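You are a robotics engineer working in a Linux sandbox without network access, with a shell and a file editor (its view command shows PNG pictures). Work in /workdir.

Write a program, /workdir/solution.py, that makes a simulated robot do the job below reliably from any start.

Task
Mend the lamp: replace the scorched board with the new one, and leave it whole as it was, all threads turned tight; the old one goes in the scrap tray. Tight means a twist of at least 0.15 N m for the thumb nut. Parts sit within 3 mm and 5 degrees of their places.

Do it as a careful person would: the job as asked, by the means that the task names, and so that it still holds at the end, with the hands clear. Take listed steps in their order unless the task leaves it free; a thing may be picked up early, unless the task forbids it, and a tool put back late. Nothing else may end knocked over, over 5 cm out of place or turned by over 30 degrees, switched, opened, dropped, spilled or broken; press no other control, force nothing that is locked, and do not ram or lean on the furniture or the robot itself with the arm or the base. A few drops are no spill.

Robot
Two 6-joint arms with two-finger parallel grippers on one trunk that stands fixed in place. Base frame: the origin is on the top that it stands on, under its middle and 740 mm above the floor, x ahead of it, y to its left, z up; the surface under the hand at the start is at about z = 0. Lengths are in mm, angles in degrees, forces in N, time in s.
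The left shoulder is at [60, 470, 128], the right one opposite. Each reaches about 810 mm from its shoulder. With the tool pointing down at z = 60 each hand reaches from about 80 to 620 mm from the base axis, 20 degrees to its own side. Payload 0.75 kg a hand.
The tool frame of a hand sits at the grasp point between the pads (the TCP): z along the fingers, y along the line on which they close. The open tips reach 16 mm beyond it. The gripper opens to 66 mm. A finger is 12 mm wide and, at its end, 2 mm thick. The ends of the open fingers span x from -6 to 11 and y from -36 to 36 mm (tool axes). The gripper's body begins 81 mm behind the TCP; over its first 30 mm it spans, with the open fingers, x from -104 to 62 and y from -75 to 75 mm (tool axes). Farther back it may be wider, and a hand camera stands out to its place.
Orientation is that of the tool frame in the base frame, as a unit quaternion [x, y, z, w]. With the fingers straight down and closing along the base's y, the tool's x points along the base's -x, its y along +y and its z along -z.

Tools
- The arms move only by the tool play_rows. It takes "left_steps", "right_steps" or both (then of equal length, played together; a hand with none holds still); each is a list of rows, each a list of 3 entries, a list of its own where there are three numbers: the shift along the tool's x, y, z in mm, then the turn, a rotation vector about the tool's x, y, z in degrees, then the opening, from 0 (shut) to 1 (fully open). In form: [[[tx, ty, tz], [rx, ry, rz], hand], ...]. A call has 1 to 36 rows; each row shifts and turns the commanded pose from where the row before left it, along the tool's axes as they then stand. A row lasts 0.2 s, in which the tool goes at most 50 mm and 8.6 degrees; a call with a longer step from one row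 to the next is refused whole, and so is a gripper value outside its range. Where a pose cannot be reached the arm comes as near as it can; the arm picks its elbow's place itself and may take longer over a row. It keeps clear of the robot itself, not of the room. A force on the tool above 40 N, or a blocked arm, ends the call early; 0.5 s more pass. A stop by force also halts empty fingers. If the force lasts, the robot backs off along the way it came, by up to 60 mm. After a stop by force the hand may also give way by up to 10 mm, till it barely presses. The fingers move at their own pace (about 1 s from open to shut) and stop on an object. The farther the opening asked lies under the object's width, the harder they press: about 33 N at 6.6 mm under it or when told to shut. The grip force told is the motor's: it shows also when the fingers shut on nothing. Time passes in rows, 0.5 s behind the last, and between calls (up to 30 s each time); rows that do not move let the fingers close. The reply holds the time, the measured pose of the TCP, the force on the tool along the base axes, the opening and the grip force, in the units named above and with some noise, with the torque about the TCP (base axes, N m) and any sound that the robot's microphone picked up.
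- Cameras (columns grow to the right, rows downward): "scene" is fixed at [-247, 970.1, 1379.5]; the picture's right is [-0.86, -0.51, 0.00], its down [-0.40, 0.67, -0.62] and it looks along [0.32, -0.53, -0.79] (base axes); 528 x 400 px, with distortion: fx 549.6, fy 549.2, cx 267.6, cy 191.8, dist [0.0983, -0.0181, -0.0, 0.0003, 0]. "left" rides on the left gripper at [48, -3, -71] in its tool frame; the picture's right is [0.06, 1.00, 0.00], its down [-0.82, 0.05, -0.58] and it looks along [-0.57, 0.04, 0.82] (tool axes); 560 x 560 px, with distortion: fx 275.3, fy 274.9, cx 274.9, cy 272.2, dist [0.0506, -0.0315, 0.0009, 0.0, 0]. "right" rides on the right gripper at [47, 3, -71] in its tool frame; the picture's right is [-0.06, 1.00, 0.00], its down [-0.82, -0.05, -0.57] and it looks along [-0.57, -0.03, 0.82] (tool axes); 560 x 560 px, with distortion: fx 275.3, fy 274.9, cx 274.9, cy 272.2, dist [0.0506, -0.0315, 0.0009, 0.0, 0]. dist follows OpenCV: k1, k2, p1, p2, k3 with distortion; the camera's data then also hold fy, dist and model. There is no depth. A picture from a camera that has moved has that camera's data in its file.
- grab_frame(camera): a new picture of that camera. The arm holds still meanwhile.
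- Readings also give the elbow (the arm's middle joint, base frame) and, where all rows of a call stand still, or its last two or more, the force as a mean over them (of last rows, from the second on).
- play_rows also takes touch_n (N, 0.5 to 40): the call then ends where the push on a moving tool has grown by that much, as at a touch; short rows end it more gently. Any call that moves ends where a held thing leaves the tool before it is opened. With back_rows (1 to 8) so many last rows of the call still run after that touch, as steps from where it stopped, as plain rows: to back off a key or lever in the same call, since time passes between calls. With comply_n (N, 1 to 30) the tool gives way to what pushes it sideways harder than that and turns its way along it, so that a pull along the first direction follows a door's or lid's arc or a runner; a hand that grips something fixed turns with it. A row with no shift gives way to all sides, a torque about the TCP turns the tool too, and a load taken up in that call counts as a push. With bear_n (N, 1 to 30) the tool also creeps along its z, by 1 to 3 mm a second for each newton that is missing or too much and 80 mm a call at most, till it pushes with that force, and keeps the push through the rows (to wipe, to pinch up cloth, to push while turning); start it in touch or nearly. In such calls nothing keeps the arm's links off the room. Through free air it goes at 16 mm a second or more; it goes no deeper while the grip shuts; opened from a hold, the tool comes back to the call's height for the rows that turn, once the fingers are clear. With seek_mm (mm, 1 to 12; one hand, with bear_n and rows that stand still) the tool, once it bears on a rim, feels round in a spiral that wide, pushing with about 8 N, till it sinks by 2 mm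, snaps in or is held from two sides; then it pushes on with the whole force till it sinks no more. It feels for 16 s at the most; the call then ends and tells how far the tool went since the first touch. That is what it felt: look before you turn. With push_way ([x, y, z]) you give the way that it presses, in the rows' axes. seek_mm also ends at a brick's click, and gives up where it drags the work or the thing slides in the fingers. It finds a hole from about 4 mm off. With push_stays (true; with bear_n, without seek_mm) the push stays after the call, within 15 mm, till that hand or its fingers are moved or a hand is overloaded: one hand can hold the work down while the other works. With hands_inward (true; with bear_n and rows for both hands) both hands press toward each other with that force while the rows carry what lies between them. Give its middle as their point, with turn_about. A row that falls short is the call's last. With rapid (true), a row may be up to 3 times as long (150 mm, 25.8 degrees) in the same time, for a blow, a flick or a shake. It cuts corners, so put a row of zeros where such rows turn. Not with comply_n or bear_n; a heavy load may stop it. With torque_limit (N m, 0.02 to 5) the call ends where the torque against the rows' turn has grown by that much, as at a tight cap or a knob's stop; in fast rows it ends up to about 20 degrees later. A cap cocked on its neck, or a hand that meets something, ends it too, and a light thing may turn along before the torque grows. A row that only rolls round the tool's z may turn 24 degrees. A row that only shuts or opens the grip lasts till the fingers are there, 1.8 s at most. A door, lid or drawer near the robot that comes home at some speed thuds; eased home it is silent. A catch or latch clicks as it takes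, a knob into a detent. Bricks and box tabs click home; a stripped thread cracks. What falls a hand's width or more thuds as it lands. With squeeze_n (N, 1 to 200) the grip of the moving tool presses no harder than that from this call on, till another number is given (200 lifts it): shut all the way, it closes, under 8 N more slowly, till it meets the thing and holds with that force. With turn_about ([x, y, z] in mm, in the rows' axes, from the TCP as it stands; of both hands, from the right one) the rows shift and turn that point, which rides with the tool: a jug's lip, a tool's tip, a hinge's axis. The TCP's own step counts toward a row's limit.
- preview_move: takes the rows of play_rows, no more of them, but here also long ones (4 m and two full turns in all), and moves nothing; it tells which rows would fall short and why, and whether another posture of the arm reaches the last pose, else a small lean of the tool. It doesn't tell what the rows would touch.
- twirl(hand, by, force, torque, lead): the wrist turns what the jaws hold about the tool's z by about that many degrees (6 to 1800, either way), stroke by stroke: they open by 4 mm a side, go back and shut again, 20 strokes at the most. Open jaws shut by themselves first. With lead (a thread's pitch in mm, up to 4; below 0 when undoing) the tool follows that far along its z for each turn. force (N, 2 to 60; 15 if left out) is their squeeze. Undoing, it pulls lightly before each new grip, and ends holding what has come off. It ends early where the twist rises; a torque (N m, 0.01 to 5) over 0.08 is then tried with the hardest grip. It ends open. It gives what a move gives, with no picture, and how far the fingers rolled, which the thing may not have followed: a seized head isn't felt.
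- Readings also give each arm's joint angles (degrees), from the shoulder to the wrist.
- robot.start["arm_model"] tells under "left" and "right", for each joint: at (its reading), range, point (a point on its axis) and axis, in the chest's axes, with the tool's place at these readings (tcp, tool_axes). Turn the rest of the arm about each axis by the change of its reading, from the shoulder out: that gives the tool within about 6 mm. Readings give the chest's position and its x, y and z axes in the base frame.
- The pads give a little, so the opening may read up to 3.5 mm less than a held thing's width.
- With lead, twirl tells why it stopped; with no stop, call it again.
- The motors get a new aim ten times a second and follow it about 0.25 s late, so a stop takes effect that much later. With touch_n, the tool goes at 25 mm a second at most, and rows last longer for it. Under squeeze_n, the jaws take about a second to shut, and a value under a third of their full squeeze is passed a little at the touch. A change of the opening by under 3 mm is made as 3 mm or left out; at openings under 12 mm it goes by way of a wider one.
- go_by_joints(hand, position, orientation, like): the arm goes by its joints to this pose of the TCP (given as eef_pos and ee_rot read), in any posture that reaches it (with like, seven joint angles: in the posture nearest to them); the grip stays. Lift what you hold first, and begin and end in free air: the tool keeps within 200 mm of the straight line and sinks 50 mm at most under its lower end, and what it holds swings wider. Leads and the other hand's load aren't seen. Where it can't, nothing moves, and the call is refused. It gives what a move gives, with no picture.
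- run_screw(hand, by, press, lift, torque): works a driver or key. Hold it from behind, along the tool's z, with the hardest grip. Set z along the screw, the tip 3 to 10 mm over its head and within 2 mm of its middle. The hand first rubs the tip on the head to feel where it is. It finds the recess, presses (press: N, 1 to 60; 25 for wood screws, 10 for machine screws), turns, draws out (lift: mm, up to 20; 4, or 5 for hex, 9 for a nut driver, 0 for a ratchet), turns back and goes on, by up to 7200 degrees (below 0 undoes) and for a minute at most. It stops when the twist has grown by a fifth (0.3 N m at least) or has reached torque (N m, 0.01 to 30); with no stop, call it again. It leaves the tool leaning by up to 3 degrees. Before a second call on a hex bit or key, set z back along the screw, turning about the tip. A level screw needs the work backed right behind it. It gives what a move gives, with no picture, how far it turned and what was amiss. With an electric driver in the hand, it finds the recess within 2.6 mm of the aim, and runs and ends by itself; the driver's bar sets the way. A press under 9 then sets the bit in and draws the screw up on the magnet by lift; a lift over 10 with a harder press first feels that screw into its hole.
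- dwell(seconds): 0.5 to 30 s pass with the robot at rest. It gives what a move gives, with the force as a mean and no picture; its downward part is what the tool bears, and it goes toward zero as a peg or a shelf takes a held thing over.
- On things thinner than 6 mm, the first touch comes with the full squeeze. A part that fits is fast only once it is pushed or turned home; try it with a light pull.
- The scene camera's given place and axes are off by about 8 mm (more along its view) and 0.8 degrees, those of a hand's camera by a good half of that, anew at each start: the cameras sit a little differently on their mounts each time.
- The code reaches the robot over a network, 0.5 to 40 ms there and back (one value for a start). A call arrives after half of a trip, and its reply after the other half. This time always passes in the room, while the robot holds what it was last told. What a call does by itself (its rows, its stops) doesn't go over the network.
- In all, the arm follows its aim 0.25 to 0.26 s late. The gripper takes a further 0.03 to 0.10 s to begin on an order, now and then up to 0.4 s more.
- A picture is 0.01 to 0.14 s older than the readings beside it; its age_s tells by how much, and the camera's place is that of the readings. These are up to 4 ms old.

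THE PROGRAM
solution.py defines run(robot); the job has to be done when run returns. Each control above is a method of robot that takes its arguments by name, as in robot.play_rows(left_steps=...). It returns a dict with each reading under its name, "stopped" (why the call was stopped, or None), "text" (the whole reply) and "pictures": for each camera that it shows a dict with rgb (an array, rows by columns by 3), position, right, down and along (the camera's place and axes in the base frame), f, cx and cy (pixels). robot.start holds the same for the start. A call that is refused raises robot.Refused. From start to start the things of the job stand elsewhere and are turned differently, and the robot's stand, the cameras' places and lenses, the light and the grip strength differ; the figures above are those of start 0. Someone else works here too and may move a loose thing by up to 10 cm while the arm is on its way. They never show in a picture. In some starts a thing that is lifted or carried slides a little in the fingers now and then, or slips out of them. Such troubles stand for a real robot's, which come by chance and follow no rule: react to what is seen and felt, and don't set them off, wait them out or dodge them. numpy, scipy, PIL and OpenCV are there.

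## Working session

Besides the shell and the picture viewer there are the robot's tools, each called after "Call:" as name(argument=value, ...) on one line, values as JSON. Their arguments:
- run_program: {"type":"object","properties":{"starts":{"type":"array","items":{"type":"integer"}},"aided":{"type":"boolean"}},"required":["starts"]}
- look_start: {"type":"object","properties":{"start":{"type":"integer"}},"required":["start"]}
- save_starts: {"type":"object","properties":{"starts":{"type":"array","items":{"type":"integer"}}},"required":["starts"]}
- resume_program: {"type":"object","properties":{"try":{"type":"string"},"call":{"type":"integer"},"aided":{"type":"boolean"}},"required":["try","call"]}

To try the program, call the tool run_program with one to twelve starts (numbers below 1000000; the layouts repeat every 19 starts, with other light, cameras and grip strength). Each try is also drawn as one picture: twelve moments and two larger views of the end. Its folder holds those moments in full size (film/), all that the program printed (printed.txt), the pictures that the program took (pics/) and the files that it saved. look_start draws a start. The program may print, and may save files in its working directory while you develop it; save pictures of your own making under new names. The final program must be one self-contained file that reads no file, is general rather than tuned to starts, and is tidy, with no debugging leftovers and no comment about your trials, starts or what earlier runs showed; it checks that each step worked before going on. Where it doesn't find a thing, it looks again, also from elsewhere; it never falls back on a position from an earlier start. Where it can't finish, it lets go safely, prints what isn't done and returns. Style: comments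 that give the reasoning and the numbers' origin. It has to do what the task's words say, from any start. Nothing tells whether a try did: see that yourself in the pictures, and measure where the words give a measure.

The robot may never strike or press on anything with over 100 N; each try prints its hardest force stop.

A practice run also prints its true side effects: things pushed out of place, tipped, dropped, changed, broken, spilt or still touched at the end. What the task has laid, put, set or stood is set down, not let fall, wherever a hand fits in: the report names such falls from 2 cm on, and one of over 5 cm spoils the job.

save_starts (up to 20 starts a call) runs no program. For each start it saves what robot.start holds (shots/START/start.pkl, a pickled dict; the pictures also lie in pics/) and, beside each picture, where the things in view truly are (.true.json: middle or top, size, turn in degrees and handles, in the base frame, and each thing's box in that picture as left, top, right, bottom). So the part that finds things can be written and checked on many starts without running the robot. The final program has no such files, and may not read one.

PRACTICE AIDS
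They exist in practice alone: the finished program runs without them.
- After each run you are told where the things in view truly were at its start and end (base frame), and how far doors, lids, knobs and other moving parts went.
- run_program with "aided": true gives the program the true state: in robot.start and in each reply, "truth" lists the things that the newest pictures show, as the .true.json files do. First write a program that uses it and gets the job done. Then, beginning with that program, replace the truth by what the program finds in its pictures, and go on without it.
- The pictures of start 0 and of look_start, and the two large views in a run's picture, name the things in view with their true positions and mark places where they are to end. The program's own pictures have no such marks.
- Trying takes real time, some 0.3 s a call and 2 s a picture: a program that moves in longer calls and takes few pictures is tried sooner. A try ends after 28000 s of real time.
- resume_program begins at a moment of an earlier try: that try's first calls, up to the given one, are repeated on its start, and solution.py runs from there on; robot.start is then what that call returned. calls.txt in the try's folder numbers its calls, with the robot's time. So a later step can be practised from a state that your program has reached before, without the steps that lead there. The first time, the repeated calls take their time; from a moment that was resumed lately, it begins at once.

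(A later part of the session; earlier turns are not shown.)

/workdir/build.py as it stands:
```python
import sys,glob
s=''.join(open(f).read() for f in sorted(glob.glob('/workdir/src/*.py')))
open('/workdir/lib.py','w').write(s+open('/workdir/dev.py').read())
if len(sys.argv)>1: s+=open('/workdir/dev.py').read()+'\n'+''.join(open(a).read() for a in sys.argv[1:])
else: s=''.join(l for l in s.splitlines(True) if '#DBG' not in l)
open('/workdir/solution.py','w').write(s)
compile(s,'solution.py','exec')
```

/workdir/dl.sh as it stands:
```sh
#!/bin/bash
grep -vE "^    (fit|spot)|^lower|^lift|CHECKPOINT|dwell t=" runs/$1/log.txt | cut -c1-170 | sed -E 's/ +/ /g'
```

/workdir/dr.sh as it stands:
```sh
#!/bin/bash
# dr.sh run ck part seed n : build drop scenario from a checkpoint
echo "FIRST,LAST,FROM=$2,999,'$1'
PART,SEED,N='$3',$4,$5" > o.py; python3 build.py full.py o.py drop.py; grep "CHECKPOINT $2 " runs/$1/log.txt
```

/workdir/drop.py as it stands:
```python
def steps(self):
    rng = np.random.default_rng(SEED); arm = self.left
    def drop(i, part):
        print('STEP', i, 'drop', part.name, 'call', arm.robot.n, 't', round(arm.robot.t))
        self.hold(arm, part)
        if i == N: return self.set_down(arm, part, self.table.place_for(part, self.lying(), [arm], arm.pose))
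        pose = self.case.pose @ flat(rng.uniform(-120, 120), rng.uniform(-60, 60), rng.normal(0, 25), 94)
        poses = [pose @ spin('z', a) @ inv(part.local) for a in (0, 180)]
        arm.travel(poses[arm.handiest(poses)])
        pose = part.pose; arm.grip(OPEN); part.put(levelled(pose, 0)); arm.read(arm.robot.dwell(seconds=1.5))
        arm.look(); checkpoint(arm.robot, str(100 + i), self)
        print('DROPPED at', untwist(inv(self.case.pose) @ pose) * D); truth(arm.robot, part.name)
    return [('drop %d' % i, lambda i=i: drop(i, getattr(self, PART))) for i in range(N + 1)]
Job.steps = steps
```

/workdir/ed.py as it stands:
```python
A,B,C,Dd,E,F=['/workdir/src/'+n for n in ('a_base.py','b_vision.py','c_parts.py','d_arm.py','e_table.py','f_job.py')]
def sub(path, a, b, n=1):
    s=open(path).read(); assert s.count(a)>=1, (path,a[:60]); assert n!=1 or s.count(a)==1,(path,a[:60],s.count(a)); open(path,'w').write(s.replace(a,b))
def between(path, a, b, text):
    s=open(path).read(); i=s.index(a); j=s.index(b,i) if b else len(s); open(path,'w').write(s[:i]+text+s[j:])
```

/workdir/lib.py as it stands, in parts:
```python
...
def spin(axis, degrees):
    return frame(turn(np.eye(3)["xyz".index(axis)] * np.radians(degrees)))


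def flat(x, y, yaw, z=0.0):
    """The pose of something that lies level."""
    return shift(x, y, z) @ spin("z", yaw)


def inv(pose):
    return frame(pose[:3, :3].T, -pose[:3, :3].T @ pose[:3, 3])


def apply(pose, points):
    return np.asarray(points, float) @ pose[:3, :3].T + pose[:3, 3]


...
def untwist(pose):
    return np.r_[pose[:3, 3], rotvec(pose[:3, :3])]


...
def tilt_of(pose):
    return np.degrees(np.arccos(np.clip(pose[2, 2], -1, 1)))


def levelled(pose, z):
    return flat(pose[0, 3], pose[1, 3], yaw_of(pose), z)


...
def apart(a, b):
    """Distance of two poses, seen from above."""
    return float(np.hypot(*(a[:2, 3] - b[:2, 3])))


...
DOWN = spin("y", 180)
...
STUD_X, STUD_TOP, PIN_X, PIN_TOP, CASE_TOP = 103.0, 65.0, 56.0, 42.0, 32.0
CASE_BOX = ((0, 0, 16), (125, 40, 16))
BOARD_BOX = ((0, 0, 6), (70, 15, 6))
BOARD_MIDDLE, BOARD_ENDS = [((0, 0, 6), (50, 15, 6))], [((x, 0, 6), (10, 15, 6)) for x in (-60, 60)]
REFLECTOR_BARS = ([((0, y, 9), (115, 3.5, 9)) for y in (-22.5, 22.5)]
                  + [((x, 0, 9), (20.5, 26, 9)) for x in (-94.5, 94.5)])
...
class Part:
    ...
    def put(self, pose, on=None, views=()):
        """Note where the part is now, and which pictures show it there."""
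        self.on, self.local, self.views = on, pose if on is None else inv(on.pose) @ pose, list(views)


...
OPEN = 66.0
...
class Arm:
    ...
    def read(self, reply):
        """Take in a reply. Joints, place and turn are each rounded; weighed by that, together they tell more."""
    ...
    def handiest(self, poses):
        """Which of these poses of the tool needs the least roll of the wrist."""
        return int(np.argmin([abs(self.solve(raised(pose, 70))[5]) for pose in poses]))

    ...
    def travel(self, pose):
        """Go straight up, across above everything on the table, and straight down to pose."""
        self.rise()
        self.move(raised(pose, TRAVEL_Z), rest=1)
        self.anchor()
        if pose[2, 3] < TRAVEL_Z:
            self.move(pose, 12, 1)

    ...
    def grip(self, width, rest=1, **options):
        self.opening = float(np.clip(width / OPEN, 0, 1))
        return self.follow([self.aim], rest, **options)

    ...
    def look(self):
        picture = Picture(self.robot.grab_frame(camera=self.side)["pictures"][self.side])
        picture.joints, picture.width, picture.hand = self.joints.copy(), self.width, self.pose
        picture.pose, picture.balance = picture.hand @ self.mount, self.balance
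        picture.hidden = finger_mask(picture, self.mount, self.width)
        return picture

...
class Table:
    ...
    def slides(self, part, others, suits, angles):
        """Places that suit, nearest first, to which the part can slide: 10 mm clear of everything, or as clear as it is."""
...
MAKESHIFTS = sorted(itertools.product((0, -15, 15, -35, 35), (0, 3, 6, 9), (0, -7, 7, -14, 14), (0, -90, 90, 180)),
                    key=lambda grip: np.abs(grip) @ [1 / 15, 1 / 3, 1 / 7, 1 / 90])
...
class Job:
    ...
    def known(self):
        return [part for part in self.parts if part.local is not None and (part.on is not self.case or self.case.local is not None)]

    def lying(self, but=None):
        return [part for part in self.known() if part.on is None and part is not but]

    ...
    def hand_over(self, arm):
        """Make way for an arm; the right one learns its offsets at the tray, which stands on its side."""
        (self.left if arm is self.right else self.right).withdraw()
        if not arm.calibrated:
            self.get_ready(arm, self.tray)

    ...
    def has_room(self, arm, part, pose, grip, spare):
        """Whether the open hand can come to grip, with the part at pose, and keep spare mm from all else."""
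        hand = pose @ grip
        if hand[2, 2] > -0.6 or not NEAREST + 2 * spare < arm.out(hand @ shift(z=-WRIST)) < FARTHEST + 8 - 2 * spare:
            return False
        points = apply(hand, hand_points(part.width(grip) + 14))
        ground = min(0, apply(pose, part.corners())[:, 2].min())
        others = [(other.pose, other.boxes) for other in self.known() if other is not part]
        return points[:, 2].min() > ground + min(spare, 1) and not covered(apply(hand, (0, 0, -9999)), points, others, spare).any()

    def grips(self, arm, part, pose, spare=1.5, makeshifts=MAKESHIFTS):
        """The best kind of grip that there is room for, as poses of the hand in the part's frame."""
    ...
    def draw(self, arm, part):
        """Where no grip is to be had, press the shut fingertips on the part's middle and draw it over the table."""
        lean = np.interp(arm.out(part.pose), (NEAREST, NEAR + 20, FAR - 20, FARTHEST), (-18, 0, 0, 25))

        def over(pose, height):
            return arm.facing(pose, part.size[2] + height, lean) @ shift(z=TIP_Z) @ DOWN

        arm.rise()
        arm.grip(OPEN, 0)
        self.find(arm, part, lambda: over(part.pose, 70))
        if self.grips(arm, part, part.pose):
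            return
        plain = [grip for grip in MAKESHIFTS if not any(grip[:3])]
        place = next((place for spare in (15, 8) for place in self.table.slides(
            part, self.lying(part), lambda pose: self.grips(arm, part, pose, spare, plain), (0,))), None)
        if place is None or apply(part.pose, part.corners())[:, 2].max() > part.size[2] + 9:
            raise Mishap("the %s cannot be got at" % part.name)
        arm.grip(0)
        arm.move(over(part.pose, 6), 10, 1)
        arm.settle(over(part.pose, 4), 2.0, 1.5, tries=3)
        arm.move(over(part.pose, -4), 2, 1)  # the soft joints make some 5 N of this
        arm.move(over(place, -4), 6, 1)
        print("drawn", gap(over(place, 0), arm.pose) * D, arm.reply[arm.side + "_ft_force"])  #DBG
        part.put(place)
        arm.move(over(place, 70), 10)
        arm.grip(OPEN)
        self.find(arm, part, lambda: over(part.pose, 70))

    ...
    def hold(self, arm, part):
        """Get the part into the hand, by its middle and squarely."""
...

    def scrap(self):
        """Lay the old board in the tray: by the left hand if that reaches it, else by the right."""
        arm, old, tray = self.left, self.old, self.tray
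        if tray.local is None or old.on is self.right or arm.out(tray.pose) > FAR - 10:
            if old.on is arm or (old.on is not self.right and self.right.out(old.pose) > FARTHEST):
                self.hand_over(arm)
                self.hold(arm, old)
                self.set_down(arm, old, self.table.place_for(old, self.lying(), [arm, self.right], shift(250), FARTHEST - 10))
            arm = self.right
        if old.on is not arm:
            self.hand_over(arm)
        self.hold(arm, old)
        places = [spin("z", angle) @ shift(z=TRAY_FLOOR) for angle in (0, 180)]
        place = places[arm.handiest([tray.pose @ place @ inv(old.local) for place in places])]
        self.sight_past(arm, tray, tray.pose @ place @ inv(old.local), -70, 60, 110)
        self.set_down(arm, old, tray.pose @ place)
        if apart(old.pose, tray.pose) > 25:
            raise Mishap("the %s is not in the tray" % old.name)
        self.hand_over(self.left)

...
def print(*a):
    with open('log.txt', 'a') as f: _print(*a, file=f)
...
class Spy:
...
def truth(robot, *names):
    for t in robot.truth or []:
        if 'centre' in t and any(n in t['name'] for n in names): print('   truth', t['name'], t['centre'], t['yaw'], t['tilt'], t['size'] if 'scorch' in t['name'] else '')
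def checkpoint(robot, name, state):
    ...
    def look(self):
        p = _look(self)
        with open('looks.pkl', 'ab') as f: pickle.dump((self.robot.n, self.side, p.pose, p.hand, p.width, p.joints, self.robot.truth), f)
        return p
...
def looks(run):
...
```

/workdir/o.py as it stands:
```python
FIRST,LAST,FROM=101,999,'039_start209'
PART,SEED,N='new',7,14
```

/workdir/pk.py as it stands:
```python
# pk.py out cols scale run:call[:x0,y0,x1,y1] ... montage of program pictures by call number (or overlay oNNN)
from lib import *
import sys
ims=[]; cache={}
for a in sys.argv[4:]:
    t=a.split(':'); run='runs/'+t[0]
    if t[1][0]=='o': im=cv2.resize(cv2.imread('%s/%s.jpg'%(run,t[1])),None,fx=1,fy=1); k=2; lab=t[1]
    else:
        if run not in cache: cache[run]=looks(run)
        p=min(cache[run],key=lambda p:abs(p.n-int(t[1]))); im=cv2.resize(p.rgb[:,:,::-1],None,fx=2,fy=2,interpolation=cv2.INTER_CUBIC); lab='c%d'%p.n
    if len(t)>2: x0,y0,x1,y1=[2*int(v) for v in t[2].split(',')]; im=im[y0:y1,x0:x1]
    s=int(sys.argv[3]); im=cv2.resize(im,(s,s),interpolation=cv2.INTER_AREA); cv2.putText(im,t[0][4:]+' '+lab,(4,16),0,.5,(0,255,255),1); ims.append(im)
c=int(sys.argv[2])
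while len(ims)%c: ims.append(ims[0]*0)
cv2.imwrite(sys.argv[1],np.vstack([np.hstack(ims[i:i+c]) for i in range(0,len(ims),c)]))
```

```bash
cd /workdir && ./dl.sh 040_start209
```

```text
STEP 0 drop new board call 522 t 0
drawn [ 1.77 2.85 -1.47 0.26 0.28 0.35] [-12.8, 9.5, 4.4]
DROPPED at [ 29.91 47.51 93.46 -0.1 0.12 172.91]
 truth new board [385.0, 58.0, 99.0] 53.0 0 
STEP 1 drop new board call 560 t 826
 fallen c572 new board 0.82 358 [434.47 15.37 3.85] 72.2 179.4 10.54s
 truth new board [385.0, 58.0, 99.0] 53.0 0 
Could not drop 1: the new board is not between the fingers.
STEP 1 drop new board call 589 t 876
 over 160 45 [-0.43 -1.39 0.75 -0.51 0.16 0.22] 29.4 [ 28.21 2.45 111.91 45. 75.75 -111.19] [9.6, -4.6, -0.2]
 over 70.0 45 [-0.75 -0.29 -0.33 -0.05 0.16 0.21] 29.4 [ 28.17 11.96 119.33 50.18 64.59 -125.1 ] [1.3, 0.3, 5.7]
 over 18.0 0 [ 0.77 0.95 0.16 0.37 -0.04 0.22] 29.4 [ 51.12 14.04 114.75 -0.93 51.32 -72.23] [6.6, -8.0, -2.5]
DROPPED at [-65.61 -23.92 93.18 -0.12 0.21 155.23]
 truth new board [320.0, 225.0, 6.0] 45.0 0 
STEP 2 drop new board call 653 t 972
DROPPED at [-119.87 38.6 92.64 -0.48 0.16 167.5 ]
 truth new board [464.0, 175.0, 6.0] 74.0 0 
STEP 3 drop new board call 684 t 1009
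DROPPED at [ -8.21 -23.13 93.12 -0.41 -0.41 -171.06]
 truth new board [344.0, 127.0, 42.0] 68.0 3 
STEP 4 drop new board call 734 t 1079
 fallen c746 new board 0.82 991 [342.76 123.89 40.54] 67.8 3.9 10.44s
 truth new board [344.0, 127.0, 42.0] 68.0 3 
DROPPED at [-59.04 -5.96 93.81 -0.03 0.2 179.26]
 truth new board [383.0, 158.0, 58.0] 60.0 17 
STEP 5 drop new board call 771 t 1134
 fallen c783 new board 0.83 1025 [381.07 155.37 56.18] 59.7 16.4 12.05s
 truth new board [383.0, 158.0, 58.0] 60.0 17 
DROPPED at [ 12.19 59.52 94.06 0.41 0.3 168.72]
 truth new board [404.0, 62.0, 15.0] 69.0 90 
STEP 6 drop new board call 805 t 1191
 fallen c817 new board 0.73 288 [402.87 58.7 13.56] 68.7 89.7 11.20s
 truth new board [404.0, 62.0, 15.0] 69.0 90 
DROPPED at [ 28.51 58.03 94.05 -0.27 -0.1 -46.11]
 truth new board [406.0, 31.0, 6.0] -145.0 0 
STEP 7 drop new board call 863 t 1283
DROPPED at [ -81.73 13.48 93.94 -0.01 0.13 -173.19]
 truth new board [475.0, 142.0, 6.0] 66.0 0 
STEP 8 drop new board call 905 t 1342
DROPPED at [-111.6 0.45 93.11 -0.41 -0.17 -63.01]
 truth new board [410.0, 287.0, 6.0] -155.0 0 
STEP 9 drop new board call 938 t 1382
DROPPED at [ 99.14 14.76 92.62 -0.05 -0.33 -176.98]
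 truth new board [321.0, 13.0, 38.0] 56.0 0 
STEP 10 drop new board call 967 t 1418
 fallen c979 new board 0.93 1080 [319.09 10.22 36.83] 56.0 0.7 13.09s
 truth new board [321.0, 13.0, 38.0] 56.0 0 
Could not drop 10: the fingers missed the new board.
STEP 10 drop new board call 999 t 1470
Could not drop 10: the fingers missed the new board.
STEP 10 drop new board call 1016 t 1487
Could not drop 10: the fingers missed the new board.
STEP 10 drop new board call 1030 t 1501
Could not drop 10: the fingers missed the new board.
STEP 10 drop new board call 1044 t 1514
Could not drop 10: the fingers missed the new board.
STEP 10 drop new board call 1058 t 1528
Could not drop 10: the fingers missed the new board.
Not done: drop 10; drop 11; drop 12; drop 13; drop 14.
END call 1074 t 1546.8
```

```bash
cd /workdir && python3 - <<'E'
from lib import *
print([(p.n, int(p.hand[2,3])) for p in looks('runs/040_start209') if 980<p.n<1020])
E
python3 pk.py v/a.png 2 500 040_start209:989 040_start209:991
```

```text
[(983, 98), (989, 102), (991, 54), (1004, 101), (1006, 51)]
```

View /workdir/v/a.png

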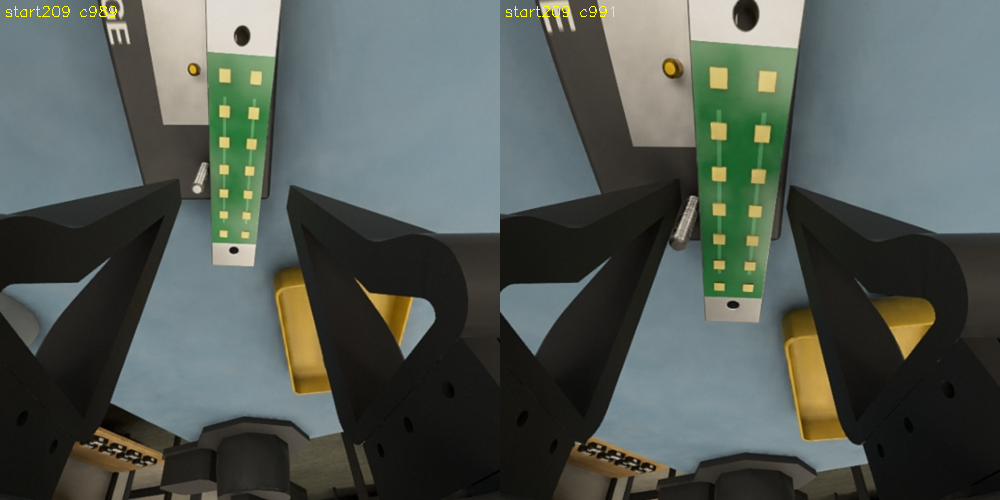

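```bash
cd /workdir && python3 - <<'E'
from ed import *
sub(C, '''CASE_BOX = ((0, 0, 16), (125, 40, 16))
''', '''CASE_BOX = ((0, 0, 16), (125, 40, 16))
# Studs and pins, made wide enough that none gets between a finger's edges, or between a finger and a part.
POSTS = [((side * x, 0, top / 2), (7, 7, top / 2)) for x, top in ((STUD_X, STUD_TOP), (PIN_X, PIN_TOP)) for side in (-1, 1)]
''')
sub(F, '''        others = [(other.pose, other.boxes) for other in self.known() if other is not part]
        return points''', '''        others = [(other.pose, other.boxes) for other in self.known() if other is not part] + [(self.case.pose, POSTS)]
        return points''')
E
./dr.sh 040_start209 109 new 8 10
```

```text
CHECKPOINT 109 call 967 t 1417.5
```

Call:
resume_program(try="040_start209", call=967, aided=true)

```text
start 209: the program ran to its end; ended at 2354 s after 580 calls; force stops 0; side effects: none; picture: runs/041_start209/film.png
truly, at the start (base frame, mm): lamp case middle [359.0, 108.0, 33.0], turned -120.0 degrees; new board middle [205.0, 326.0, 6.0], turned 113.0 degrees; lamp reflector middle [359.0, 108.0, 41.0], turned -120.0 degrees; lamp lens middle [359.0, 108.0, 57.0], turned -120.0 degrees; thumb nut middle [411.0, 197.0, 63.0], turned -120.0 degrees; thumb nut middle [306.0, 19.0, 63.0], turned -120.0 degrees; scrap tray top [315.0, -210.0, 4.0], turned -109.0 degrees; scrap tray middle [315.0, -210.0, 14.0], turned -109.0 degrees; leaflet middle [613.0, 164.0, 133.0], turned -91.0 degrees
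truly, at the end (base frame, mm): lamp case middle [356.0, 110.0, 33.0], turned -120.0 degrees; new board middle [262.0, 142.0, 6.0], turned -116.0 degrees; lamp reflector middle [277.0, 380.0, 9.0], turned -59.0 degrees; lamp lens middle [451.0, 474.0, 8.0], turned 60.0 degrees; thumb nut middle [330.0, 523.0, 8.0], turned -170.0 degrees; thumb nut middle [332.0, 453.0, 8.0], turned -179.0 degrees; scorched board middle [316.0, -209.0, 10.0], turned -109.0 degrees; scrap tray top [315.0, -210.0, 4.0], turned -109.0 degrees; scrap tray middle [315.0, -210.0, 14.0], turned -109.0 degrees; leaflet middle [613.0, 164.0, 133.0], turned -91.0 degrees
```

```bash
cd /workdir && ./dl.sh 041_start209
```

```text
STEP 0 drop new board call 967 t 0
 fallen c979 new board 0.94 1085 [319.22 10.43 36.95] 56.0 1.0 12.36s
 truth new board [321.0, 13.0, 38.0] 56.0 0 
DROPPED at [-42.19 59.5 94.94 0.22 0.06 -34.15]
 truth new board [431.0, 106.0, 6.0] -128.0 0 
STEP 1 drop new board call 1023 t 1505
drawn [-0.99 0.57 -1.42 0.09 0.24 0.13] [-11.2, 11.4, 4.4]
DROPPED at [68.97 44.06 93.66 0.03 0.08 -4.67]
 truth new board [362.0, 26.0, 99.0] -125.0 0 
STEP 2 drop new board call 1075 t 1579
 fallen c1087 new board 0.85 351 [414. -15.38 2.44] 52.0 178.7 13.59s
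 truth new board [362.0, 26.0, 99.0] -125.0 0 
Could not drop 2: the new board is not between the fingers.
STEP 2 drop new board call 1104 t 1632
 over 160 45 [ 0.05 -0.79 0.44 -0.38 0.22 0.15] 29.4 [ 32.88 4.45 109.34 44.92 76.35 -111.08] [8.8, -5.5, -2.1]
 over 70.0 45 [-0.29 0.72 -0.91 0.16 0.15 -0.04] 29.4 [ 32.86 13.62 116.73 49.97 65.29 -124.52] [0.6, 1.7, 5.2]
 over 18.0 0 [ 0.33 1.09 -0.68 0.11 -0. 0.16] 29.4 [ 55.1 15.61 112.09 -1.19 52.58 -73.11] [4.8, -8.1, -2.4]
DROPPED at [-15.49 -16.46 94.35 0.16 0.22 23.78]
 truth new board [353.0, 129.0, 38.0] 84.0 0 
STEP 3 drop new board call 1168 t 1725
 fallen c1180 new board 0.88 1045 [351.56 126.32 36.23] 83.2 1.8 13.44s
 truth new board [353.0, 129.0, 38.0] 84.0 0 
DROPPED at [ -4.94 -31.28 92.58 0.06 -0.26 178.48]
 truth new board [334.0, 127.0, 38.0] 58.0 0 
STEP 4 drop new board call 1201 t 1780
 fallen c1213 new board 0.88 1026 [332.8 124.71 36.4 ] 58.0 2.0 12.76s
 truth new board [334.0, 127.0, 38.0] 58.0 0 
DROPPED at [-76.16 -35.91 94.29 0.18 -0.02 -16.23]
 truth new board [367.0, 195.0, 38.0] -136.0 0 
STEP 5 drop new board call 1236 t 1840
 fallen c1248 new board 0.96 1102 [366.18 192.01 36.59] 44.0 2.2 12.21s
 truth new board [367.0, 195.0, 38.0] -136.0 0 
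DROPPED at [-19.28 -29.22 93.57 -0.04 -0.04 35.85]
 truth new board [343.0, 139.0, 38.0] 95.0 0 
STEP 6 drop new board call 1294 t 1934
 fallen c1306 new board 0.86 1018 [341.17 136.31 36.39] 95.0 0.8 12.35s
 truth new board [343.0, 139.0, 38.0] 95.0 0 
DROPPED at [ 25.21 18. 93.89 -0.16 -0.11 -171.05]
 truth new board [362.0, 77.0, 38.0] 69.0 0 
STEP 7 drop new board call 1329 t 1989
 fallen c1341 new board 0.9 1064 [360.78 73.74 36.27] 68.7 2.0 12.79s
 truth new board [362.0, 77.0, 38.0] 69.0 0 
DROPPED at [ -84. -15.15 93.28 -0.19 -0.06 -171.12]
 truth new board [328.0, 209.0, 6.0] 61.0 180 
STEP 8 drop new board call 1362 t 2044
 fallen c1374 new board 0.91 348 [327.09 206.76 3.61] 60.8 179.1 13.19s
 truth new board [328.0, 209.0, 6.0] 61.0 180 
 fallen c1391 new board 0.93 342 [327.25 206.65 3.68] 60.8 177.5 12.52s
 truth new board [328.0, 209.0, 6.0] 61.0 180 
 over 160 45 [-1.27 -0.87 1.23 -0.5 0.29 -0.1 ] 29.4 [ 27.1 0.17 114.8 45.57 73.95 -110.5 ] [8.1, -4.1, -1.0]
 over 70.0 45 [-1.04 -0.17 -0.02 0.05 0.3 0.18] 29.4 [ 27.02 10.03 122.34 51.4 62.91 -125.4 ] [3.2, 0.1, 3.6]
 over 18.0 0 [ 0.11 2.33 -1.72 0.36 -0.28 0.26] 29.4 [ 50.55 12.84 116.13 -0.7 51.31 -70.28] [5.9, -6.1, -0.7]
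DROPPED at [-116.22 -38.63 94.21 -0.11 0.09 -3.75]
 truth new board [385.0, 227.0, 38.0] -124.0 0 
STEP 9 drop new board call 1454 t 2205
 fallen c1466 new board 0.96 1106 [383.65 224.31 36.36] 55.6 2.0 12.66s
 truth new board [385.0, 227.0, 38.0] -124.0 0 
DROPPED at [ -26.36 14.32 95.15 -0.14 0.07 -141.35]
 truth new board [391.0, 117.0, 41.0] -71.0 12 
STEP 10 drop new board call 1506 t 2290
 fallen c1518 new board 0.9 1041 [389.57 113.66 39.08] 108.5 10.3 13.29s
 truth new board [391.0, 117.0, 41.0] -71.0 12 
The lamp is mended.
END call 1547 t 2353.6
```

```bash
cd /workdir; ./dr.sh 030_start202 8 lens 11 10
```

```text
CHECKPOINT 8 call 388 t 529.8
```

Call:
resume_program(try="030_start202", call=388, aided=true)

```text
start 202: the program ran to its end; ended at 1040 s after 377 calls; force stops 0; side effects: none; picture: runs/042_start202/film.png
truly, at the start (base frame, mm): lamp case middle [339.0, 129.0, 33.0], turned -112.0 degrees; new board middle [223.0, 398.0, 6.0], turned 123.0 degrees; lamp reflector middle [339.0, 129.0, 41.0], turned -112.0 degrees; lamp lens middle [339.0, 129.0, 57.0], turned -112.0 degrees; thumb nut middle [378.0, 224.0, 63.0], turned -112.0 degrees; thumb nut middle [300.0, 33.0, 63.0], turned -112.0 degrees; scrap tray top [245.0, -191.0, 4.0], turned -82.0 degrees; scrap tray middle [245.0, -191.0, 14.0], turned -82.0 degrees; leaflet middle [571.0, 111.0, 133.0], turned -84.0 degrees
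truly, at the end (base frame, mm): lamp case middle [338.0, 129.0, 33.0], turned -112.0 degrees; new board middle [338.0, 129.0, 38.0], turned 68.0 degrees; lamp reflector middle [338.0, 130.0, 41.0], turned -112.0 degrees; lamp lens middle [386.0, 33.0, 8.0], turned -112.0 degrees; thumb nut middle [322.0, 526.0, 8.0], turned -145.0 degrees; thumb nut middle [324.0, 457.0, 8.0], turned -153.0 degrees; scorched board middle [245.0, -190.0, 10.0], turned -82.0 degrees; scrap tray top [245.0, -191.0, 4.0], turned -82.0 degrees; scrap tray middle [245.0, -191.0, 14.0], turned -82.0 degrees
```

```bash
cd /workdir && ./dl.sh 042_start202
```

```text
STEP 0 drop lens call 388 t 0
DROPPED at [-89.12 -0.04 93.93 -0.06 0.04 30.61]
 truth lamp lens [358.0, 211.0, 66.0] -72.0 19 
STEP 1 drop lens call 407 t 562
drawn [-3.95 2.2 -0.57 0.95 0.91 -0.17] [5.4, -6.7, 5.5]
DROPPED at [-112.28 -40.88 94.44 -0.15 -0.65 166.85]
 truth lamp lens [342.0, 249.0, 101.0] 55.0 0 
STEP 2 drop lens call 457 t 625
 fallen c469 lens 0.97 483 [273.72 277.06 7.83] 66.3 177.9 21.47s
 truth lamp lens [342.0, 249.0, 101.0] 55.0 0 
 over 250.0 45 [-0.85 -1.18 0.9 -0.39 -0.1 0.07] 51.2 [ -3.62 -8.26 106.71 36.52 104.61 -118.82] [9.1, 0.4, 2.3]
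 over 115.0 45 [-0.69 -0.86 0.3 -0.29 0.14 -0.2 ] 51.2 [ -3.67 0.96 123.98 35.93 83.68 -135.52] [2.2, 1.1, 4.0]
 over 18.0 0 [-1.92 1.05 -1.31 0.36 -0.02 -0.12] 51.2 [ 23.22 0.51 133.87 -2.65 47.39 -93.98] [5.6, -3.1, -0.9]
DROPPED at [-103.78 -44.31 93.59 -0.02 0.08 18.66]
 truth lamp lens [312.0, 249.0, 8.0] -117.0 0 
STEP 3 drop lens call 543 t 768
drawn [-4.89 2.64 -0.67 0.67 0.97 -0.31] [6.7, -5.0, 4.9]
DROPPED at [ 29.95 -16.26 93.39 0.01 0.05 -2.49]
 truth lamp lens [260.0, 130.0, 8.0] -112.0 0 
STEP 4 drop lens call 602 t 842
drawn [-3.47 2.08 0.43 0.72 0.29 -0.3 ] [5.3, -6.8, 1.4]
DROPPED at [ 36.97 -26.6 92.84 -0.07 0.09 -9.62]
 truth lamp lens [251.0, 131.0, 8.0] -113.0 0 
STEP 5 drop lens call 646 t 894
drawn [-2.39 0.86 0.44 0.65 0.37 -0.48] [5.0, -7.2, 1.8]
DROPPED at [69.22 19.16 92.38 -0.22 0.14 -4.95]
 truth lamp lens [386.0, 33.0, 8.0] -112.0 0 
STEP 6 drop lens call 692 t 947
Could not drop 6: the lens cannot be got at.
STEP 6 drop lens call 713 t 977
Could not drop 6: the lens cannot be got at.
STEP 6 drop lens call 723 t 989
Could not drop 6: the lens cannot be got at.
STEP 6 drop lens call 733 t 1001
Could not drop 6: the lens cannot be got at.
STEP 6 drop lens call 743 t 1012
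Could not drop 6: the lens cannot be got at.
STEP 6 drop lens call 753 t 1024
Could not drop 6: the lens cannot be got at.
Not done: drop 6; drop 7; drop 8; drop 9; drop 10.
END call 765 t 1040.0
```

```bash
cd /workdir && python3 - <<'E'
from ed import *
sub(F, "for spare in (15, 8) for", "for spare in (15, 9, 4) for")
E
./dr.sh 042_start202 105 lens 12 8
```

```text
CHECKPOINT 105 call 692 t 946.6
```

Call:
resume_program(try="042_start202", call=692, aided=true)

```text
start 202: the program ran to its end; ended at 1733 s after 518 calls; force stops 0; side effects: none; picture: runs/043_start202/film.png
truly, at the start (base frame, mm): lamp case middle [339.0, 129.0, 33.0], turned -112.0 degrees; new board middle [223.0, 398.0, 6.0], turned 123.0 degrees; lamp reflector middle [339.0, 129.0, 41.0], turned -112.0 degrees; lamp lens middle [339.0, 129.0, 57.0], turned -112.0 degrees; thumb nut middle [378.0, 224.0, 63.0], turned -112.0 degrees; thumb nut middle [300.0, 33.0, 63.0], turned -112.0 degrees; scrap tray top [245.0, -191.0, 4.0], turned -82.0 degrees; scrap tray middle [245.0, -191.0, 14.0], turned -82.0 degrees; leaflet middle [571.0, 111.0, 133.0], turned -84.0 degrees
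truly, at the end (base frame, mm): lamp case middle [341.0, 129.0, 33.0], turned -113.0 degrees; new board middle [342.0, 129.0, 38.0], turned 67.0 degrees; lamp reflector middle [342.0, 129.0, 41.0], turned -114.0 degrees; lamp lens middle [370.0, 4.0, 8.0], turned 65.0 degrees; thumb nut middle [322.0, 526.0, 8.0], turned -145.0 degrees; thumb nut middle [324.0, 457.0, 8.0], turned -153.0 degrees; scorched board middle [245.0, -191.0, 10.0], turned -82.0 degrees; scrap tray top [245.0, -191.0, 4.0], turned -82.0 degrees; scrap tray middle [245.0, -191.0, 14.0], turned -82.0 degrees
```

```bash
cd /workdir && ./dl.sh 043_start202
```

```text
STEP 0 drop lens call 692 t 0
drawn [4.96 4.85 0.28 0.3 0.17 0.7 ] [-9.7, 9.9, 2.8]
DROPPED at [-60.13 53.78 94.19 -0.06 -0.13 18.66]
 truth lamp lens [438.0, 162.0, 24.0] -93.0 44 
STEP 1 drop lens call 740 t 1006
 fallen c752 lens 0.98 651 [439.22 152.42 22.45] -93.7 44.1 22.07s
 truth lamp lens [438.0, 162.0, 24.0] -93.0 44 
DROPPED at [-76.86 -17.13 92.73 -0.08 -0.15 149.71]
 truth lamp lens [302.0, 241.0, 8.0] 61.0 0 
STEP 2 drop lens call 787 t 1092
drawn [-3.69 1.15 -0.63 0.83 0.67 -0.22] [2.4, -2.4, 1.0]
DROPPED at [ 40.45 -46.55 93.21 -0.13 -0.18 177.24]
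 truth lamp lens [223.0, 131.0, 8.0] 78.0 180 
STEP 3 drop lens call 831 t 1144
 fallen c843 lens 0.97 507 [222.2 125.67 6.44] 77.0 178.2 18.07s
 truth lamp lens [223.0, 131.0, 8.0] 78.0 180 
 over 250.0 45 [ 0.03 -0.82 0.67 -0.52 0.28 -0.21] 51.2 [ 27.21 -24.07 120.92 41.41 76.89 -87.49] [6.0, -2.7, 2.5]
 over 115.0 45 [-0.7 -0.53 -0.74 -0.01 0.29 -0.04] 51.2 [ 26.88 -13.46 139.81 52.3 57.89 -112.79] [0.9, 1.5, 4.8]
 over 18.0 0 [0.25 1.06 0.48 0.22 0.08 0. ] 51.2 [ 54.58 3.95 129.79 -3.02 47.97 -51.68] [2.3, -2.8, 3.2]
DROPPED at [ 86.23 -59.42 92.83 -0.05 0.12 12.48]
 truth lamp lens [184.0, 87.0, 8.0] -107.0 180 
STEP 4 drop lens call 913 t 1279
 fallen c925 lens 0.97 541 [181.87 82.56 4.96] 72.0 179.5 17.41s
 truth lamp lens [184.0, 87.0, 8.0] -107.0 180 
 over 250.0 45 [ 0.57 -0.79 0.45 -0.47 0.48 0.04] 51.2 [ 36.12 -22.19 119.39 41.1 73.87 -85.01] [6.8, -3.8, 2.4]
 over 115.0 45 [-0.87 0. -0.84 -0.05 0.33 -0.04] 51.2 [ 35.83 -11.56 137.91 53.33 55.09 -110.47] [1.9, 0.5, 5.4]
 over 18.0 0 [ 0.53 1.01 0.3 0.47 -0.09 0.2 ] 51.2 [ 61.2 6.31 126.47 -2.69 48.79 -50.3 ] [1.5, -2.1, 3.8]
DROPPED at [-94.43 -28.73 93.66 0.13 -0.11 157.32]
 truth lamp lens [311.0, 265.0, 8.0] 66.0 0 
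STEP 5 drop lens call 1002 t 1425
DROPPED at [ -10.76 -3.92 93.24 -0.11 -0.14 -156.15]
 truth lamp lens [339.0, 141.0, 58.0] 92.0 0 
STEP 6 drop lens call 1051 t 1492
 fallen c1063 lens 0.98 762 [338.75 132.78 56.22] 90.9 1.1 21.17s
 truth lamp lens [339.0, 141.0, 58.0] 92.0 0 
DROPPED at [ -57.55 -37.49 93.23 0.18 -0.27 -163.77]
 truth lamp lens [235.0, 226.0, 8.0] 68.0 0 
STEP 7 drop lens call 1104 t 1582
DROPPED at [106.6 50.62 93.8 0.15 0.26 177.35]
 truth lamp lens [370.0, 4.0, 8.0] 65.0 0 
STEP 8 drop lens call 1135 t 1617
Could not drop 8: the lens cannot be got at.
STEP 8 drop lens call 1158 t 1660
Could not drop 8: the lens cannot be got at.
STEP 8 drop lens call 1168 t 1673
Could not drop 8: the lens cannot be got at.
STEP 8 drop lens call 1178 t 1687
Could not drop 8: the lens cannot be got at.
STEP 8 drop lens call 1188 t 1700
Could not drop 8: the lens cannot be got at.
STEP 8 drop lens call 1198 t 1714
Could not drop 8: the lens cannot be got at.
Not done: drop 8.
END call 1210 t 1732.7
```

```bash
cd /workdir && python3 - <<'E'
from ed import *
between(F, "        plain = [grip for grip in MAKESHIFTS", "        if place is None or apply", '''        square = [kind for kind in MAKESHIFTS if not any(kind[1:3])]
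        wishes = ((15, [kind for kind in square if not kind[0]]), (5, square))  # best, ample room at its middle
        place = next((place for wish in wishes for place in self.table.slides(
            part, self.lying(part), lambda pose: self.grips(arm, part, pose, *wish), (0,))), None)
''')
E
./dr.sh 043_start202 107 lens 13 3
```

```text
CHECKPOINT 107 call 1135 t 1617.2
```

Call:
resume_program(try="043_start202", call=1135, aided=true)

```text
start 202: the program ran to its end; ended at 2193 s after 347 calls; force stops 0; side effects: none; picture: runs/044_start202/film.png
truly, at the start (base frame, mm): lamp case middle [339.0, 129.0, 33.0], turned -112.0 degrees; new board middle [223.0, 398.0, 6.0], turned 123.0 degrees; lamp reflector middle [339.0, 129.0, 41.0], turned -112.0 degrees; lamp lens middle [339.0, 129.0, 57.0], turned -112.0 degrees; thumb nut middle [378.0, 224.0, 63.0], turned -112.0 degrees; thumb nut middle [300.0, 33.0, 63.0], turned -112.0 degrees; scrap tray top [245.0, -191.0, 4.0], turned -82.0 degrees; scrap tray middle [245.0, -191.0, 14.0], turned -82.0 degrees; leaflet middle [571.0, 111.0, 133.0], turned -84.0 degrees
truly, at the end (base frame, mm): lamp case middle [341.0, 129.0, 33.0], turned -113.0 degrees; new board middle [342.0, 129.0, 38.0], turned 67.0 degrees; lamp reflector middle [341.0, 129.0, 41.0], turned -114.0 degrees; lamp lens middle [209.0, 164.0, 8.0], turned 60.0 degrees; thumb nut middle [322.0, 526.0, 8.0], turned -145.0 degrees; thumb nut middle [324.0, 457.0, 8.0], turned -153.0 degrees; scorched board middle [245.0, -191.0, 10.0], turned -82.0 degrees; scrap tray top [245.0, -191.0, 4.0], turned -82.0 degrees; scrap tray middle [245.0, -191.0, 14.0], turned -82.0 degrees; leaflet middle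 [614.0, 107.0, 133.0], turned -90.0 degrees
```

```bash
cd /workdir && ./dl.sh 044_start202; python3 - <<'E'
from lib import *
for run in ('030_start202','042_start202','043_start202','044_start202'):
    last=None
    for p in looks('runs/'+run):
        for t in p.truth or []:
            if 'leaflet' in t['name'] and 'centre' in t:
                if last is None or np.linalg.norm(np.array(t['centre'])-last)>1: print(run,p.n,t['centre'],t['yaw'],p.hand[:3,3].round(0))
                last=np.array(t['centre'])
E
```

```text
STEP 0 drop lens call 1135 t 0
drawn [ 4.65 6.92 -3.55 0.86 0.52 0.62] [-5.7, 8.0, 5.7]
DROPPED at [ 87.8 43.54 94.37 0.25 0.28 -156.13]
 truth lamp lens [385.0, 27.0, 8.0] 67.0 0 
STEP 1 drop lens call 1202 t 1717
drawn [ 0.46 2.3 0.75 0.22 -0.02 0.13] [-10.4, 15.0, 2.1]
DROPPED at [ -56.87 -50.67 94.01 -0.05 -0.28 -170.27]
 truth lamp lens [260.0, 219.0, 8.0] 70.0 180 
STEP 2 drop lens call 1252 t 1783
 fallen c1264 lens 0.97 516 [260.74 212.21 7.5 ] 69.5 178.1 25.00s
 truth lamp lens [260.0, 219.0, 8.0] 70.0 180 
 fallen c1301 lens 0.97 472 [244.84 211.45 6.97] 69.7 178.7 23.57s
 truth lamp lens [244.0, 217.0, 8.0] 71.0 180 
Could not drop 2: the lens is not between the fingers.
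STEP 2 drop lens call 1312 t 1916
 fallen c1344 lens 0.97 471 [230.65 211.91 6.26] 69.2 178.3 19.81s
 truth lamp lens [234.0, 216.0, 9.0] 71.0 176 
 over 250.0 45 [ 0.5 -1.42 1.58 -0.66 0.06 0.19] 51.2 [ 7.04 -18.59 116.59 39.82 95.47 -107.89] [7.5, -1.0, 2.5]
 over 115.0 45 [-1.21 -0.45 0.39 0.01 0.08 -0.03] 51.2 [ 6.82 -7.98 134.59 42.76 74.9 -128.17] [2.3, 0.2, 5.2]
 over 18.0 0 [-0.47 1.79 -0.18 0.4 -0.02 -0.04] 51.2 [ 38.37 -1.4 136.59 -2.65 46.49 -75.21] [1.7, -0.3, 4.9]
DROPPED at [ 27.7 -58.9 92.87 0.1 0.01 -12.99]
 truth lamp lens [220.0, 149.0, 8.0] -119.0 180 
STEP 3 drop lens call 1391 t 2049
 fallen c1403 lens 0.97 557 [219.3 144.07 5.91] -120.0 179.7 18.14s
 truth lamp lens [220.0, 149.0, 8.0] -119.0 180 
 over 250.0 45 [-0.34 -1.1 1.21 -0.55 0.56 0.04] 51.2 [ 22.41 -12.93 111.28 40.72 90.78 -104.02] [8.0, -3.1, 2.2]
 over 115.0 45 [-1.3 -0.8 -0.9 0.15 0.17 -0.13] 51.2 [ 21.99 -2.92 128.63 45.03 71.99 -124.21] [1.7, 0.9, 5.6]
 over 18.0 0 [ 0.02 1.32 -1.6 0.16 -0.15 -0.09] 51.2 [ 49.74 4.79 128.09 -2.81 49.01 -73.1 ] [0.9, -1.9, 4.0]
The lamp is mended.
END call 1482 t 2193.4
030_start202 7 [571.0, 111.0, 133.0] -84.0 [276. 370. 249.]
042_start202 395 [571.0, 111.0, 133.0] -84.0 [422. 521.  70.]
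043_start202 697 [571.0, 111.0, 133.0] -84.0 [329.  50. 101.]
043_start202 762 [613.0, 107.0, 133.0] -90.0 [471. 184.  75.]
044_start202 1140 [614.0, 107.0, 133.0] -90.0 [329. -29.  69.]
```

```bash
cd /workdir; python3 - <<'E'
from ed import *
sub(F, '''            arm = self.right
        if old.on is not arm:
            self.hand_over(arm)
        self.hold(arm, old)
''', '''            arm = self.right
        if old.on is not arm:
            self.hand_over(arm)
            if self.is_scrapped() and not self.grips(arm, old, old.pose):  # it has slipped in, close to a wall
                return self.hand_over(self.left)
        self.hold(arm, old)
''')
sub(F, '''        if apart(old.pose, tray.pose) > 25:
''', '''        if not self.is_scrapped():
''')
sub(F, '''    def scrap(self):
''', '''    def is_scrapped(self):
        corners = apply(inv(self.tray.pose) @ self.old.pose, self.old.corners())
        return (abs(corners) < self.tray.size * [0.5, 0.5, 1.5]).all()

    def scrap(self):
''')
E
cat > drop2.py <<'E'
def steps(self):
    rng = np.random.default_rng(SEED); arm = self.right; part = self.old
    def drop(i):
        print('STEP', i, 'drop', part.name, 'call', arm.robot.n, 't', round(arm.robot.t))
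        self.hand_over(arm); self.hold(arm, part)
        pose = self.tray.pose @ flat(rng.uniform(-70, 70), rng.uniform(-70, 70), rng.normal(0, 25), 94)
        poses = [pose @ spin('z', a) @ inv(part.local) for a in (0, 180)]
        arm.travel(poses[arm.handiest(poses)])
        pose = part.pose; arm.grip(OPEN); part.put(levelled(pose, 0)); arm.read(arm.robot.dwell(seconds=1.5))
        arm.look(); checkpoint(arm.robot, str(100 + i), self)
        print('DROPPED at', untwist(inv(self.tray.pose) @ pose) * D); truth(arm.robot, part.name)
    def scrap():
        print('STEP scrap call', arm.robot.n); self.scrap()
    return [('scrap', scrap)] * (FIRST >= 100) + sum([[('drop %d' % i, lambda i=i: drop(i)), ('scrap', scrap)] for i in range(N)], [])
Job.steps = steps
E
sed 's/drop.py/drop2.py/' dr.sh > dr2.sh; chmod +x dr2.sh; ./dr2.sh 030_start209 6 old 1 8
```

```text
CHECKPOINT 6 call 312 t 443.9
```

Call:
resume_program(try="030_start209", call=312, aided=true)

```text
start 209: the program ran to its end; ended at 1345 s after 633 calls; force stops 2, the hardest at 53 N; side effects: none; picture: runs/045_start209/film.png
truly, at the start (base frame, mm): lamp case middle [359.0, 108.0, 33.0], turned -120.0 degrees; new board middle [205.0, 326.0, 6.0], turned 113.0 degrees; lamp reflector middle [359.0, 108.0, 41.0], turned -120.0 degrees; lamp lens middle [359.0, 108.0, 57.0], turned -120.0 degrees; thumb nut middle [411.0, 197.0, 63.0], turned -120.0 degrees; thumb nut middle [306.0, 19.0, 63.0], turned -120.0 degrees; scrap tray top [315.0, -210.0, 4.0], turned -109.0 degrees; scrap tray middle [315.0, -210.0, 14.0], turned -109.0 degrees; leaflet middle [613.0, 164.0, 133.0], turned -91.0 degrees
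truly, at the end (base frame, mm): lamp case middle [356.0, 110.0, 33.0], turned -120.0 degrees; new board middle [205.0, 326.0, 6.0], turned 113.0 degrees; lamp reflector middle [281.0, 373.0, 9.0], turned -60.0 degrees; lamp lens middle [451.0, 474.0, 8.0], turned 60.0 degrees; thumb nut middle [330.0, 523.0, 8.0], turned -170.0 degrees; thumb nut middle [332.0, 453.0, 8.0], turned -179.0 degrees; scorched board middle [290.0, -200.0, 10.0], turned 70.0 degrees; scrap tray top [287.0, -202.0, 4.0], turned -110.0 degrees; scrap tray middle [287.0, -202.0, 14.0], turned -110.0 degrees
```

```bash
cd /workdir && ./dl.sh 045_start209 | cut -c1-260; grep "call .* play_rows" runs/045_start209/log.txt | cut -c1-400
```

```text
STEP 0 drop scorched board call 312 t 0
DROPPED at [ 0.56 63.5 93.11 -0.4 0.24 -171.72]
 truth scorched board [255.0, -187.0, 98.0] -101.0 0 [140.0, 30.0, 12.0]
STEP scrap call 333
 fallen c346 scorched board 0.94 361 [ 216.54 -181.58 6.15] 72.0 178.4 12.84s
 truth scorched board [255.0, -187.0, 98.0] -101.0 0 [140.0, 30.0, 12.0]
 [call 355 play_rows t=515] {} stops so far: 1, the hardest at 46 N / stopped in row 23 (right hand): the force on the tool passed its limit at 46 N (the readings are fr
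Could not scrap: stopped in row 23 (right hand): the force on the tool passed its limit at 46 N (the readings are from after the stop); the commanded pose is now the meas
STEP scrap call 359
 over 160 45 [-0.07 1.35 -0.61 -0.12 0.26 0.04] 29.4 [ 52.61 -41.27 148.81 30.8 33. -35.71] [4.7, 4.3, 1.5]
 over 70.0 45 [ 0.49 0.49 -0.02 -0.15 -0.1 0.09] 29.4 [ 52.78 -26.03 161.02 88.02 15.1 -95.88] [0.9, -1.2, 1.9]
 over 18.0 0 [ 0.8 -0.9 -1.33 -0.14 -0.11 -0.32] 29.4 [ 62.9 -0.41 134.6 4.41 47.01 -8.19] [-3.0, -5.9, 0.3]
STEP 1 drop scorched board call 429 t 626
DROPPED at [ 61.4 -26.15 94.74 0. 0.23 11.29]
 truth scorched board [334.0, -162.0, 25.0] 77.0 12 [140.0, 30.0, 12.0]
STEP scrap call 447
 fallen c460 scorched board 0.89 1042 [ 334.56 -174.62 24.41] 74.2 11.7 10.54s
 truth scorched board [325.0, -164.0, 24.0] 76.0 11 [140.0, 30.0, 12.0]
STEP 2 drop scorched board call 504 t 736
DROPPED at [ 46.18 -12.66 94.53 0.03 -0.01 8.97]
 truth scorched board [339.0, -177.0, 23.0] 62.0 11 [140.0, 30.0, 12.0]
STEP scrap call 522
 fallen c535 scorched board 0.95 1071 [ 347.6 -188.25 23.94] 61.0 11.6 11.14s
 truth scorched board [339.0, -177.0, 23.0] 62.0 11 [140.0, 30.0, 12.0]
STEP 3 drop scorched board call 564 t 822
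DROPPED at [-65.76 36.04 93.97 -0.06 -0.01 13.64]
 truth scorched board [265.0, -251.0, 25.0] 78.0 12 [140.0, 30.0, 12.0]
STEP scrap call 583
 fallen c596 scorched board 0.89 1068 [ 284.84 -257.97 24.3 ] 74.4 11.7 12.29s
 truth scorched board [278.0, -248.0, 24.0] 76.0 11 [140.0, 30.0, 12.0]
 fallen c607 scorched board 0.85 1012 [ 285.29 -257.71 23.69] 74.5 11.4 11.73s
 truth scorched board [278.0, -248.0, 24.0] 76.0 11 [140.0, 30.0, 12.0]
STEP 4 drop scorched board call 652 t 964
DROPPED at [-23.74 40.59 93.61 -0.06 -0.06 -12.1 ]
 truth scorched board [272.0, -224.0, 19.0] 66.0 90 [140.0, 30.0, 12.0]
STEP scrap call 670
 fallen c683 scorched board 0.84 320 [ 282.23 -233.72 18.63] 64.8 83.7 11.55s
 truth scorched board [272.0, -224.0, 19.0] 66.0 90 [140.0, 30.0, 12.0]
 [call 686 play_rows t=1022] {} stops so far: 2, the hardest at 53 N / stopped in row 8 (right hand): the force on the tool passed its limit at 53 N (the readings are fr
Could not scrap: stopped in row 8 (right hand): the force on the tool passed its limit at 53 N (the readings are from after the stop); the commanded pose is now the measu
STEP scrap call 691
Could not scrap: the scorched board is not between the fingers.
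STEP scrap call 704
STEP 5 drop scorched board call 750 t 1102
DROPPED at [ -6.25 -51.45 93.72 -0.02 -0.07 -7.51]
 truth scorched board [292.0, -202.0, 10.0] 64.0 0 [140.0, 30.0, 12.0]
STEP scrap call 768
STEP 6 drop scorched board call 805 t 1164
DROPPED at [-41.27 -33.3 93.49 -0.07 -0.05 0.38]
 truth scorched board [316.0, -251.0, 23.0] 71.0 11 [140.0, 30.0, 12.0]
STEP scrap call 824
 fallen c837 scorched board 0.86 1019 [ 323.03 -261.58 22.34] 70.0 10.4 11.59s
 truth scorched board [316.0, -251.0, 23.0] 71.0 11 [140.0, 30.0, 12.0]
STEP 7 drop scorched board call 893 t 1286
DROPPED at [-30.71 -1.73 93.2 0.07 -0.08 25.33]
 truth scorched board [278.0, -227.0, 10.0] 100.0 0 [140.0, 30.0, 12.0]
STEP scrap call 912
The lamp is mended.
END call 945 t 1345.2
  [call 355 play_rows t=515] {} stops so far: 1, the hardest at 46 N / stopped in row 23 (right hand): the force on the tool passed its limit at 46 N (the readings are from after the stop); the commanded pose is now the measured one
  [call 686 play_rows t=1022] {} stops so far: 2, the hardest at 53 N / stopped in row 8 (right hand): the force on the tool passed its limit at 53 N (the readings are from after the stop); the commanded pose is now the measured one
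```

```bash
cd /workdir && grep -nE "^ *(34[6-9]|35[0-9]|68[3-9]|69[0-1]) " runs/045_start209/calls.txt | cut -c1-200; python3 - <<'E'
from lib import *
for p in looks('runs/045_start209'):
    if 335<p.n<375 or 670<p.n<712: print(p.n,p.side,p.hand[:3,3].round(0),round(tilt_of(p.hand@DOWN)),p.joints.round(0),p.width)
E
```

```text
346:346 485.8 s grab_frame
347:347 502.1 s play_rows
348:348 502.8 s play_rows
349:349 503.6 s go_by_joints
350:350 504.6 s play_rows
351:351 505.3 s play_rows
352:352 505.3 s grab_frame
353:353 508.9 s play_rows
354:354 509.6 s play_rows
355:355 514.7 s play_rows
356:356 515.4 s go_by_joints
357:357 516.5 s play_rows
358:358 517.2 s go_by_joints
359:359 518.4 s play_rows
683:683 1002.1 s grab_frame
684:684 1018.7 s play_rows
685:685 1019.5 s go_by_joints
686:686 1021.5 s play_rows
687:687 1022.2 s go_by_joints
688:688 1023.4 s play_rows
689:689 1024.1 s go_by_joints
690:690 1025.2 s play_rows
691:691 1026.7 s play_rows
339 right [ 264. -197.   68.] 0 [ 53.   5. 116.   4.  61. -23.] 43.9
342 right [ 238. -230.  271.] 0 [ 53. -11.  94.   4.  98.   2.] 43.9
344 right [ 288. -233.  270.] 0 [ 46.  -5.  88.   4.  99. -75.] 43.9
346 right [ 223. -185.  269.] 0 [60. -5. 88.  4. 98. 78.] 43.9
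352 right [ 223. -182.  234.] 47 [ 74.  18.  77. -23. 126.  39.] 43.9
366 right [ 217. -181.   69.] 1 [ 62.   3. 118.   4.  61.  -9.] 43.9
368 right [ 217. -181.   19.] 3 [ 63.   8. 123.   0.  50.  -5.] 43.9
676 right [ 266. -223.   69.] 0 [ 50.   1. 120.   4.  60.  -5.] 43.9
679 right [ 240. -255.  270.] 0 [ 50. -15.  97.   4.  98.   1.] 43.9
681 right [ 288. -260.  270.] 0 [ 43.  -9.  92.   4.  98. -76.] 43.9
683 right [ 226. -209.  269.] 0 [57. -9. 92.  4. 98. 79.] 43.9
697 right [ 275. -231.   89.] 6 [ 52.  -1. 120.  -3.  62.  -8.] 26.1
699 right [ 279. -233.   39.] 6 [ 51.   4. 124.  -3.  52.  -8.] 26.1
710 right [ 274. -230.   87.] 6 [ 52.  -1. 120.  -3.  61.  -8.] 26.1
```

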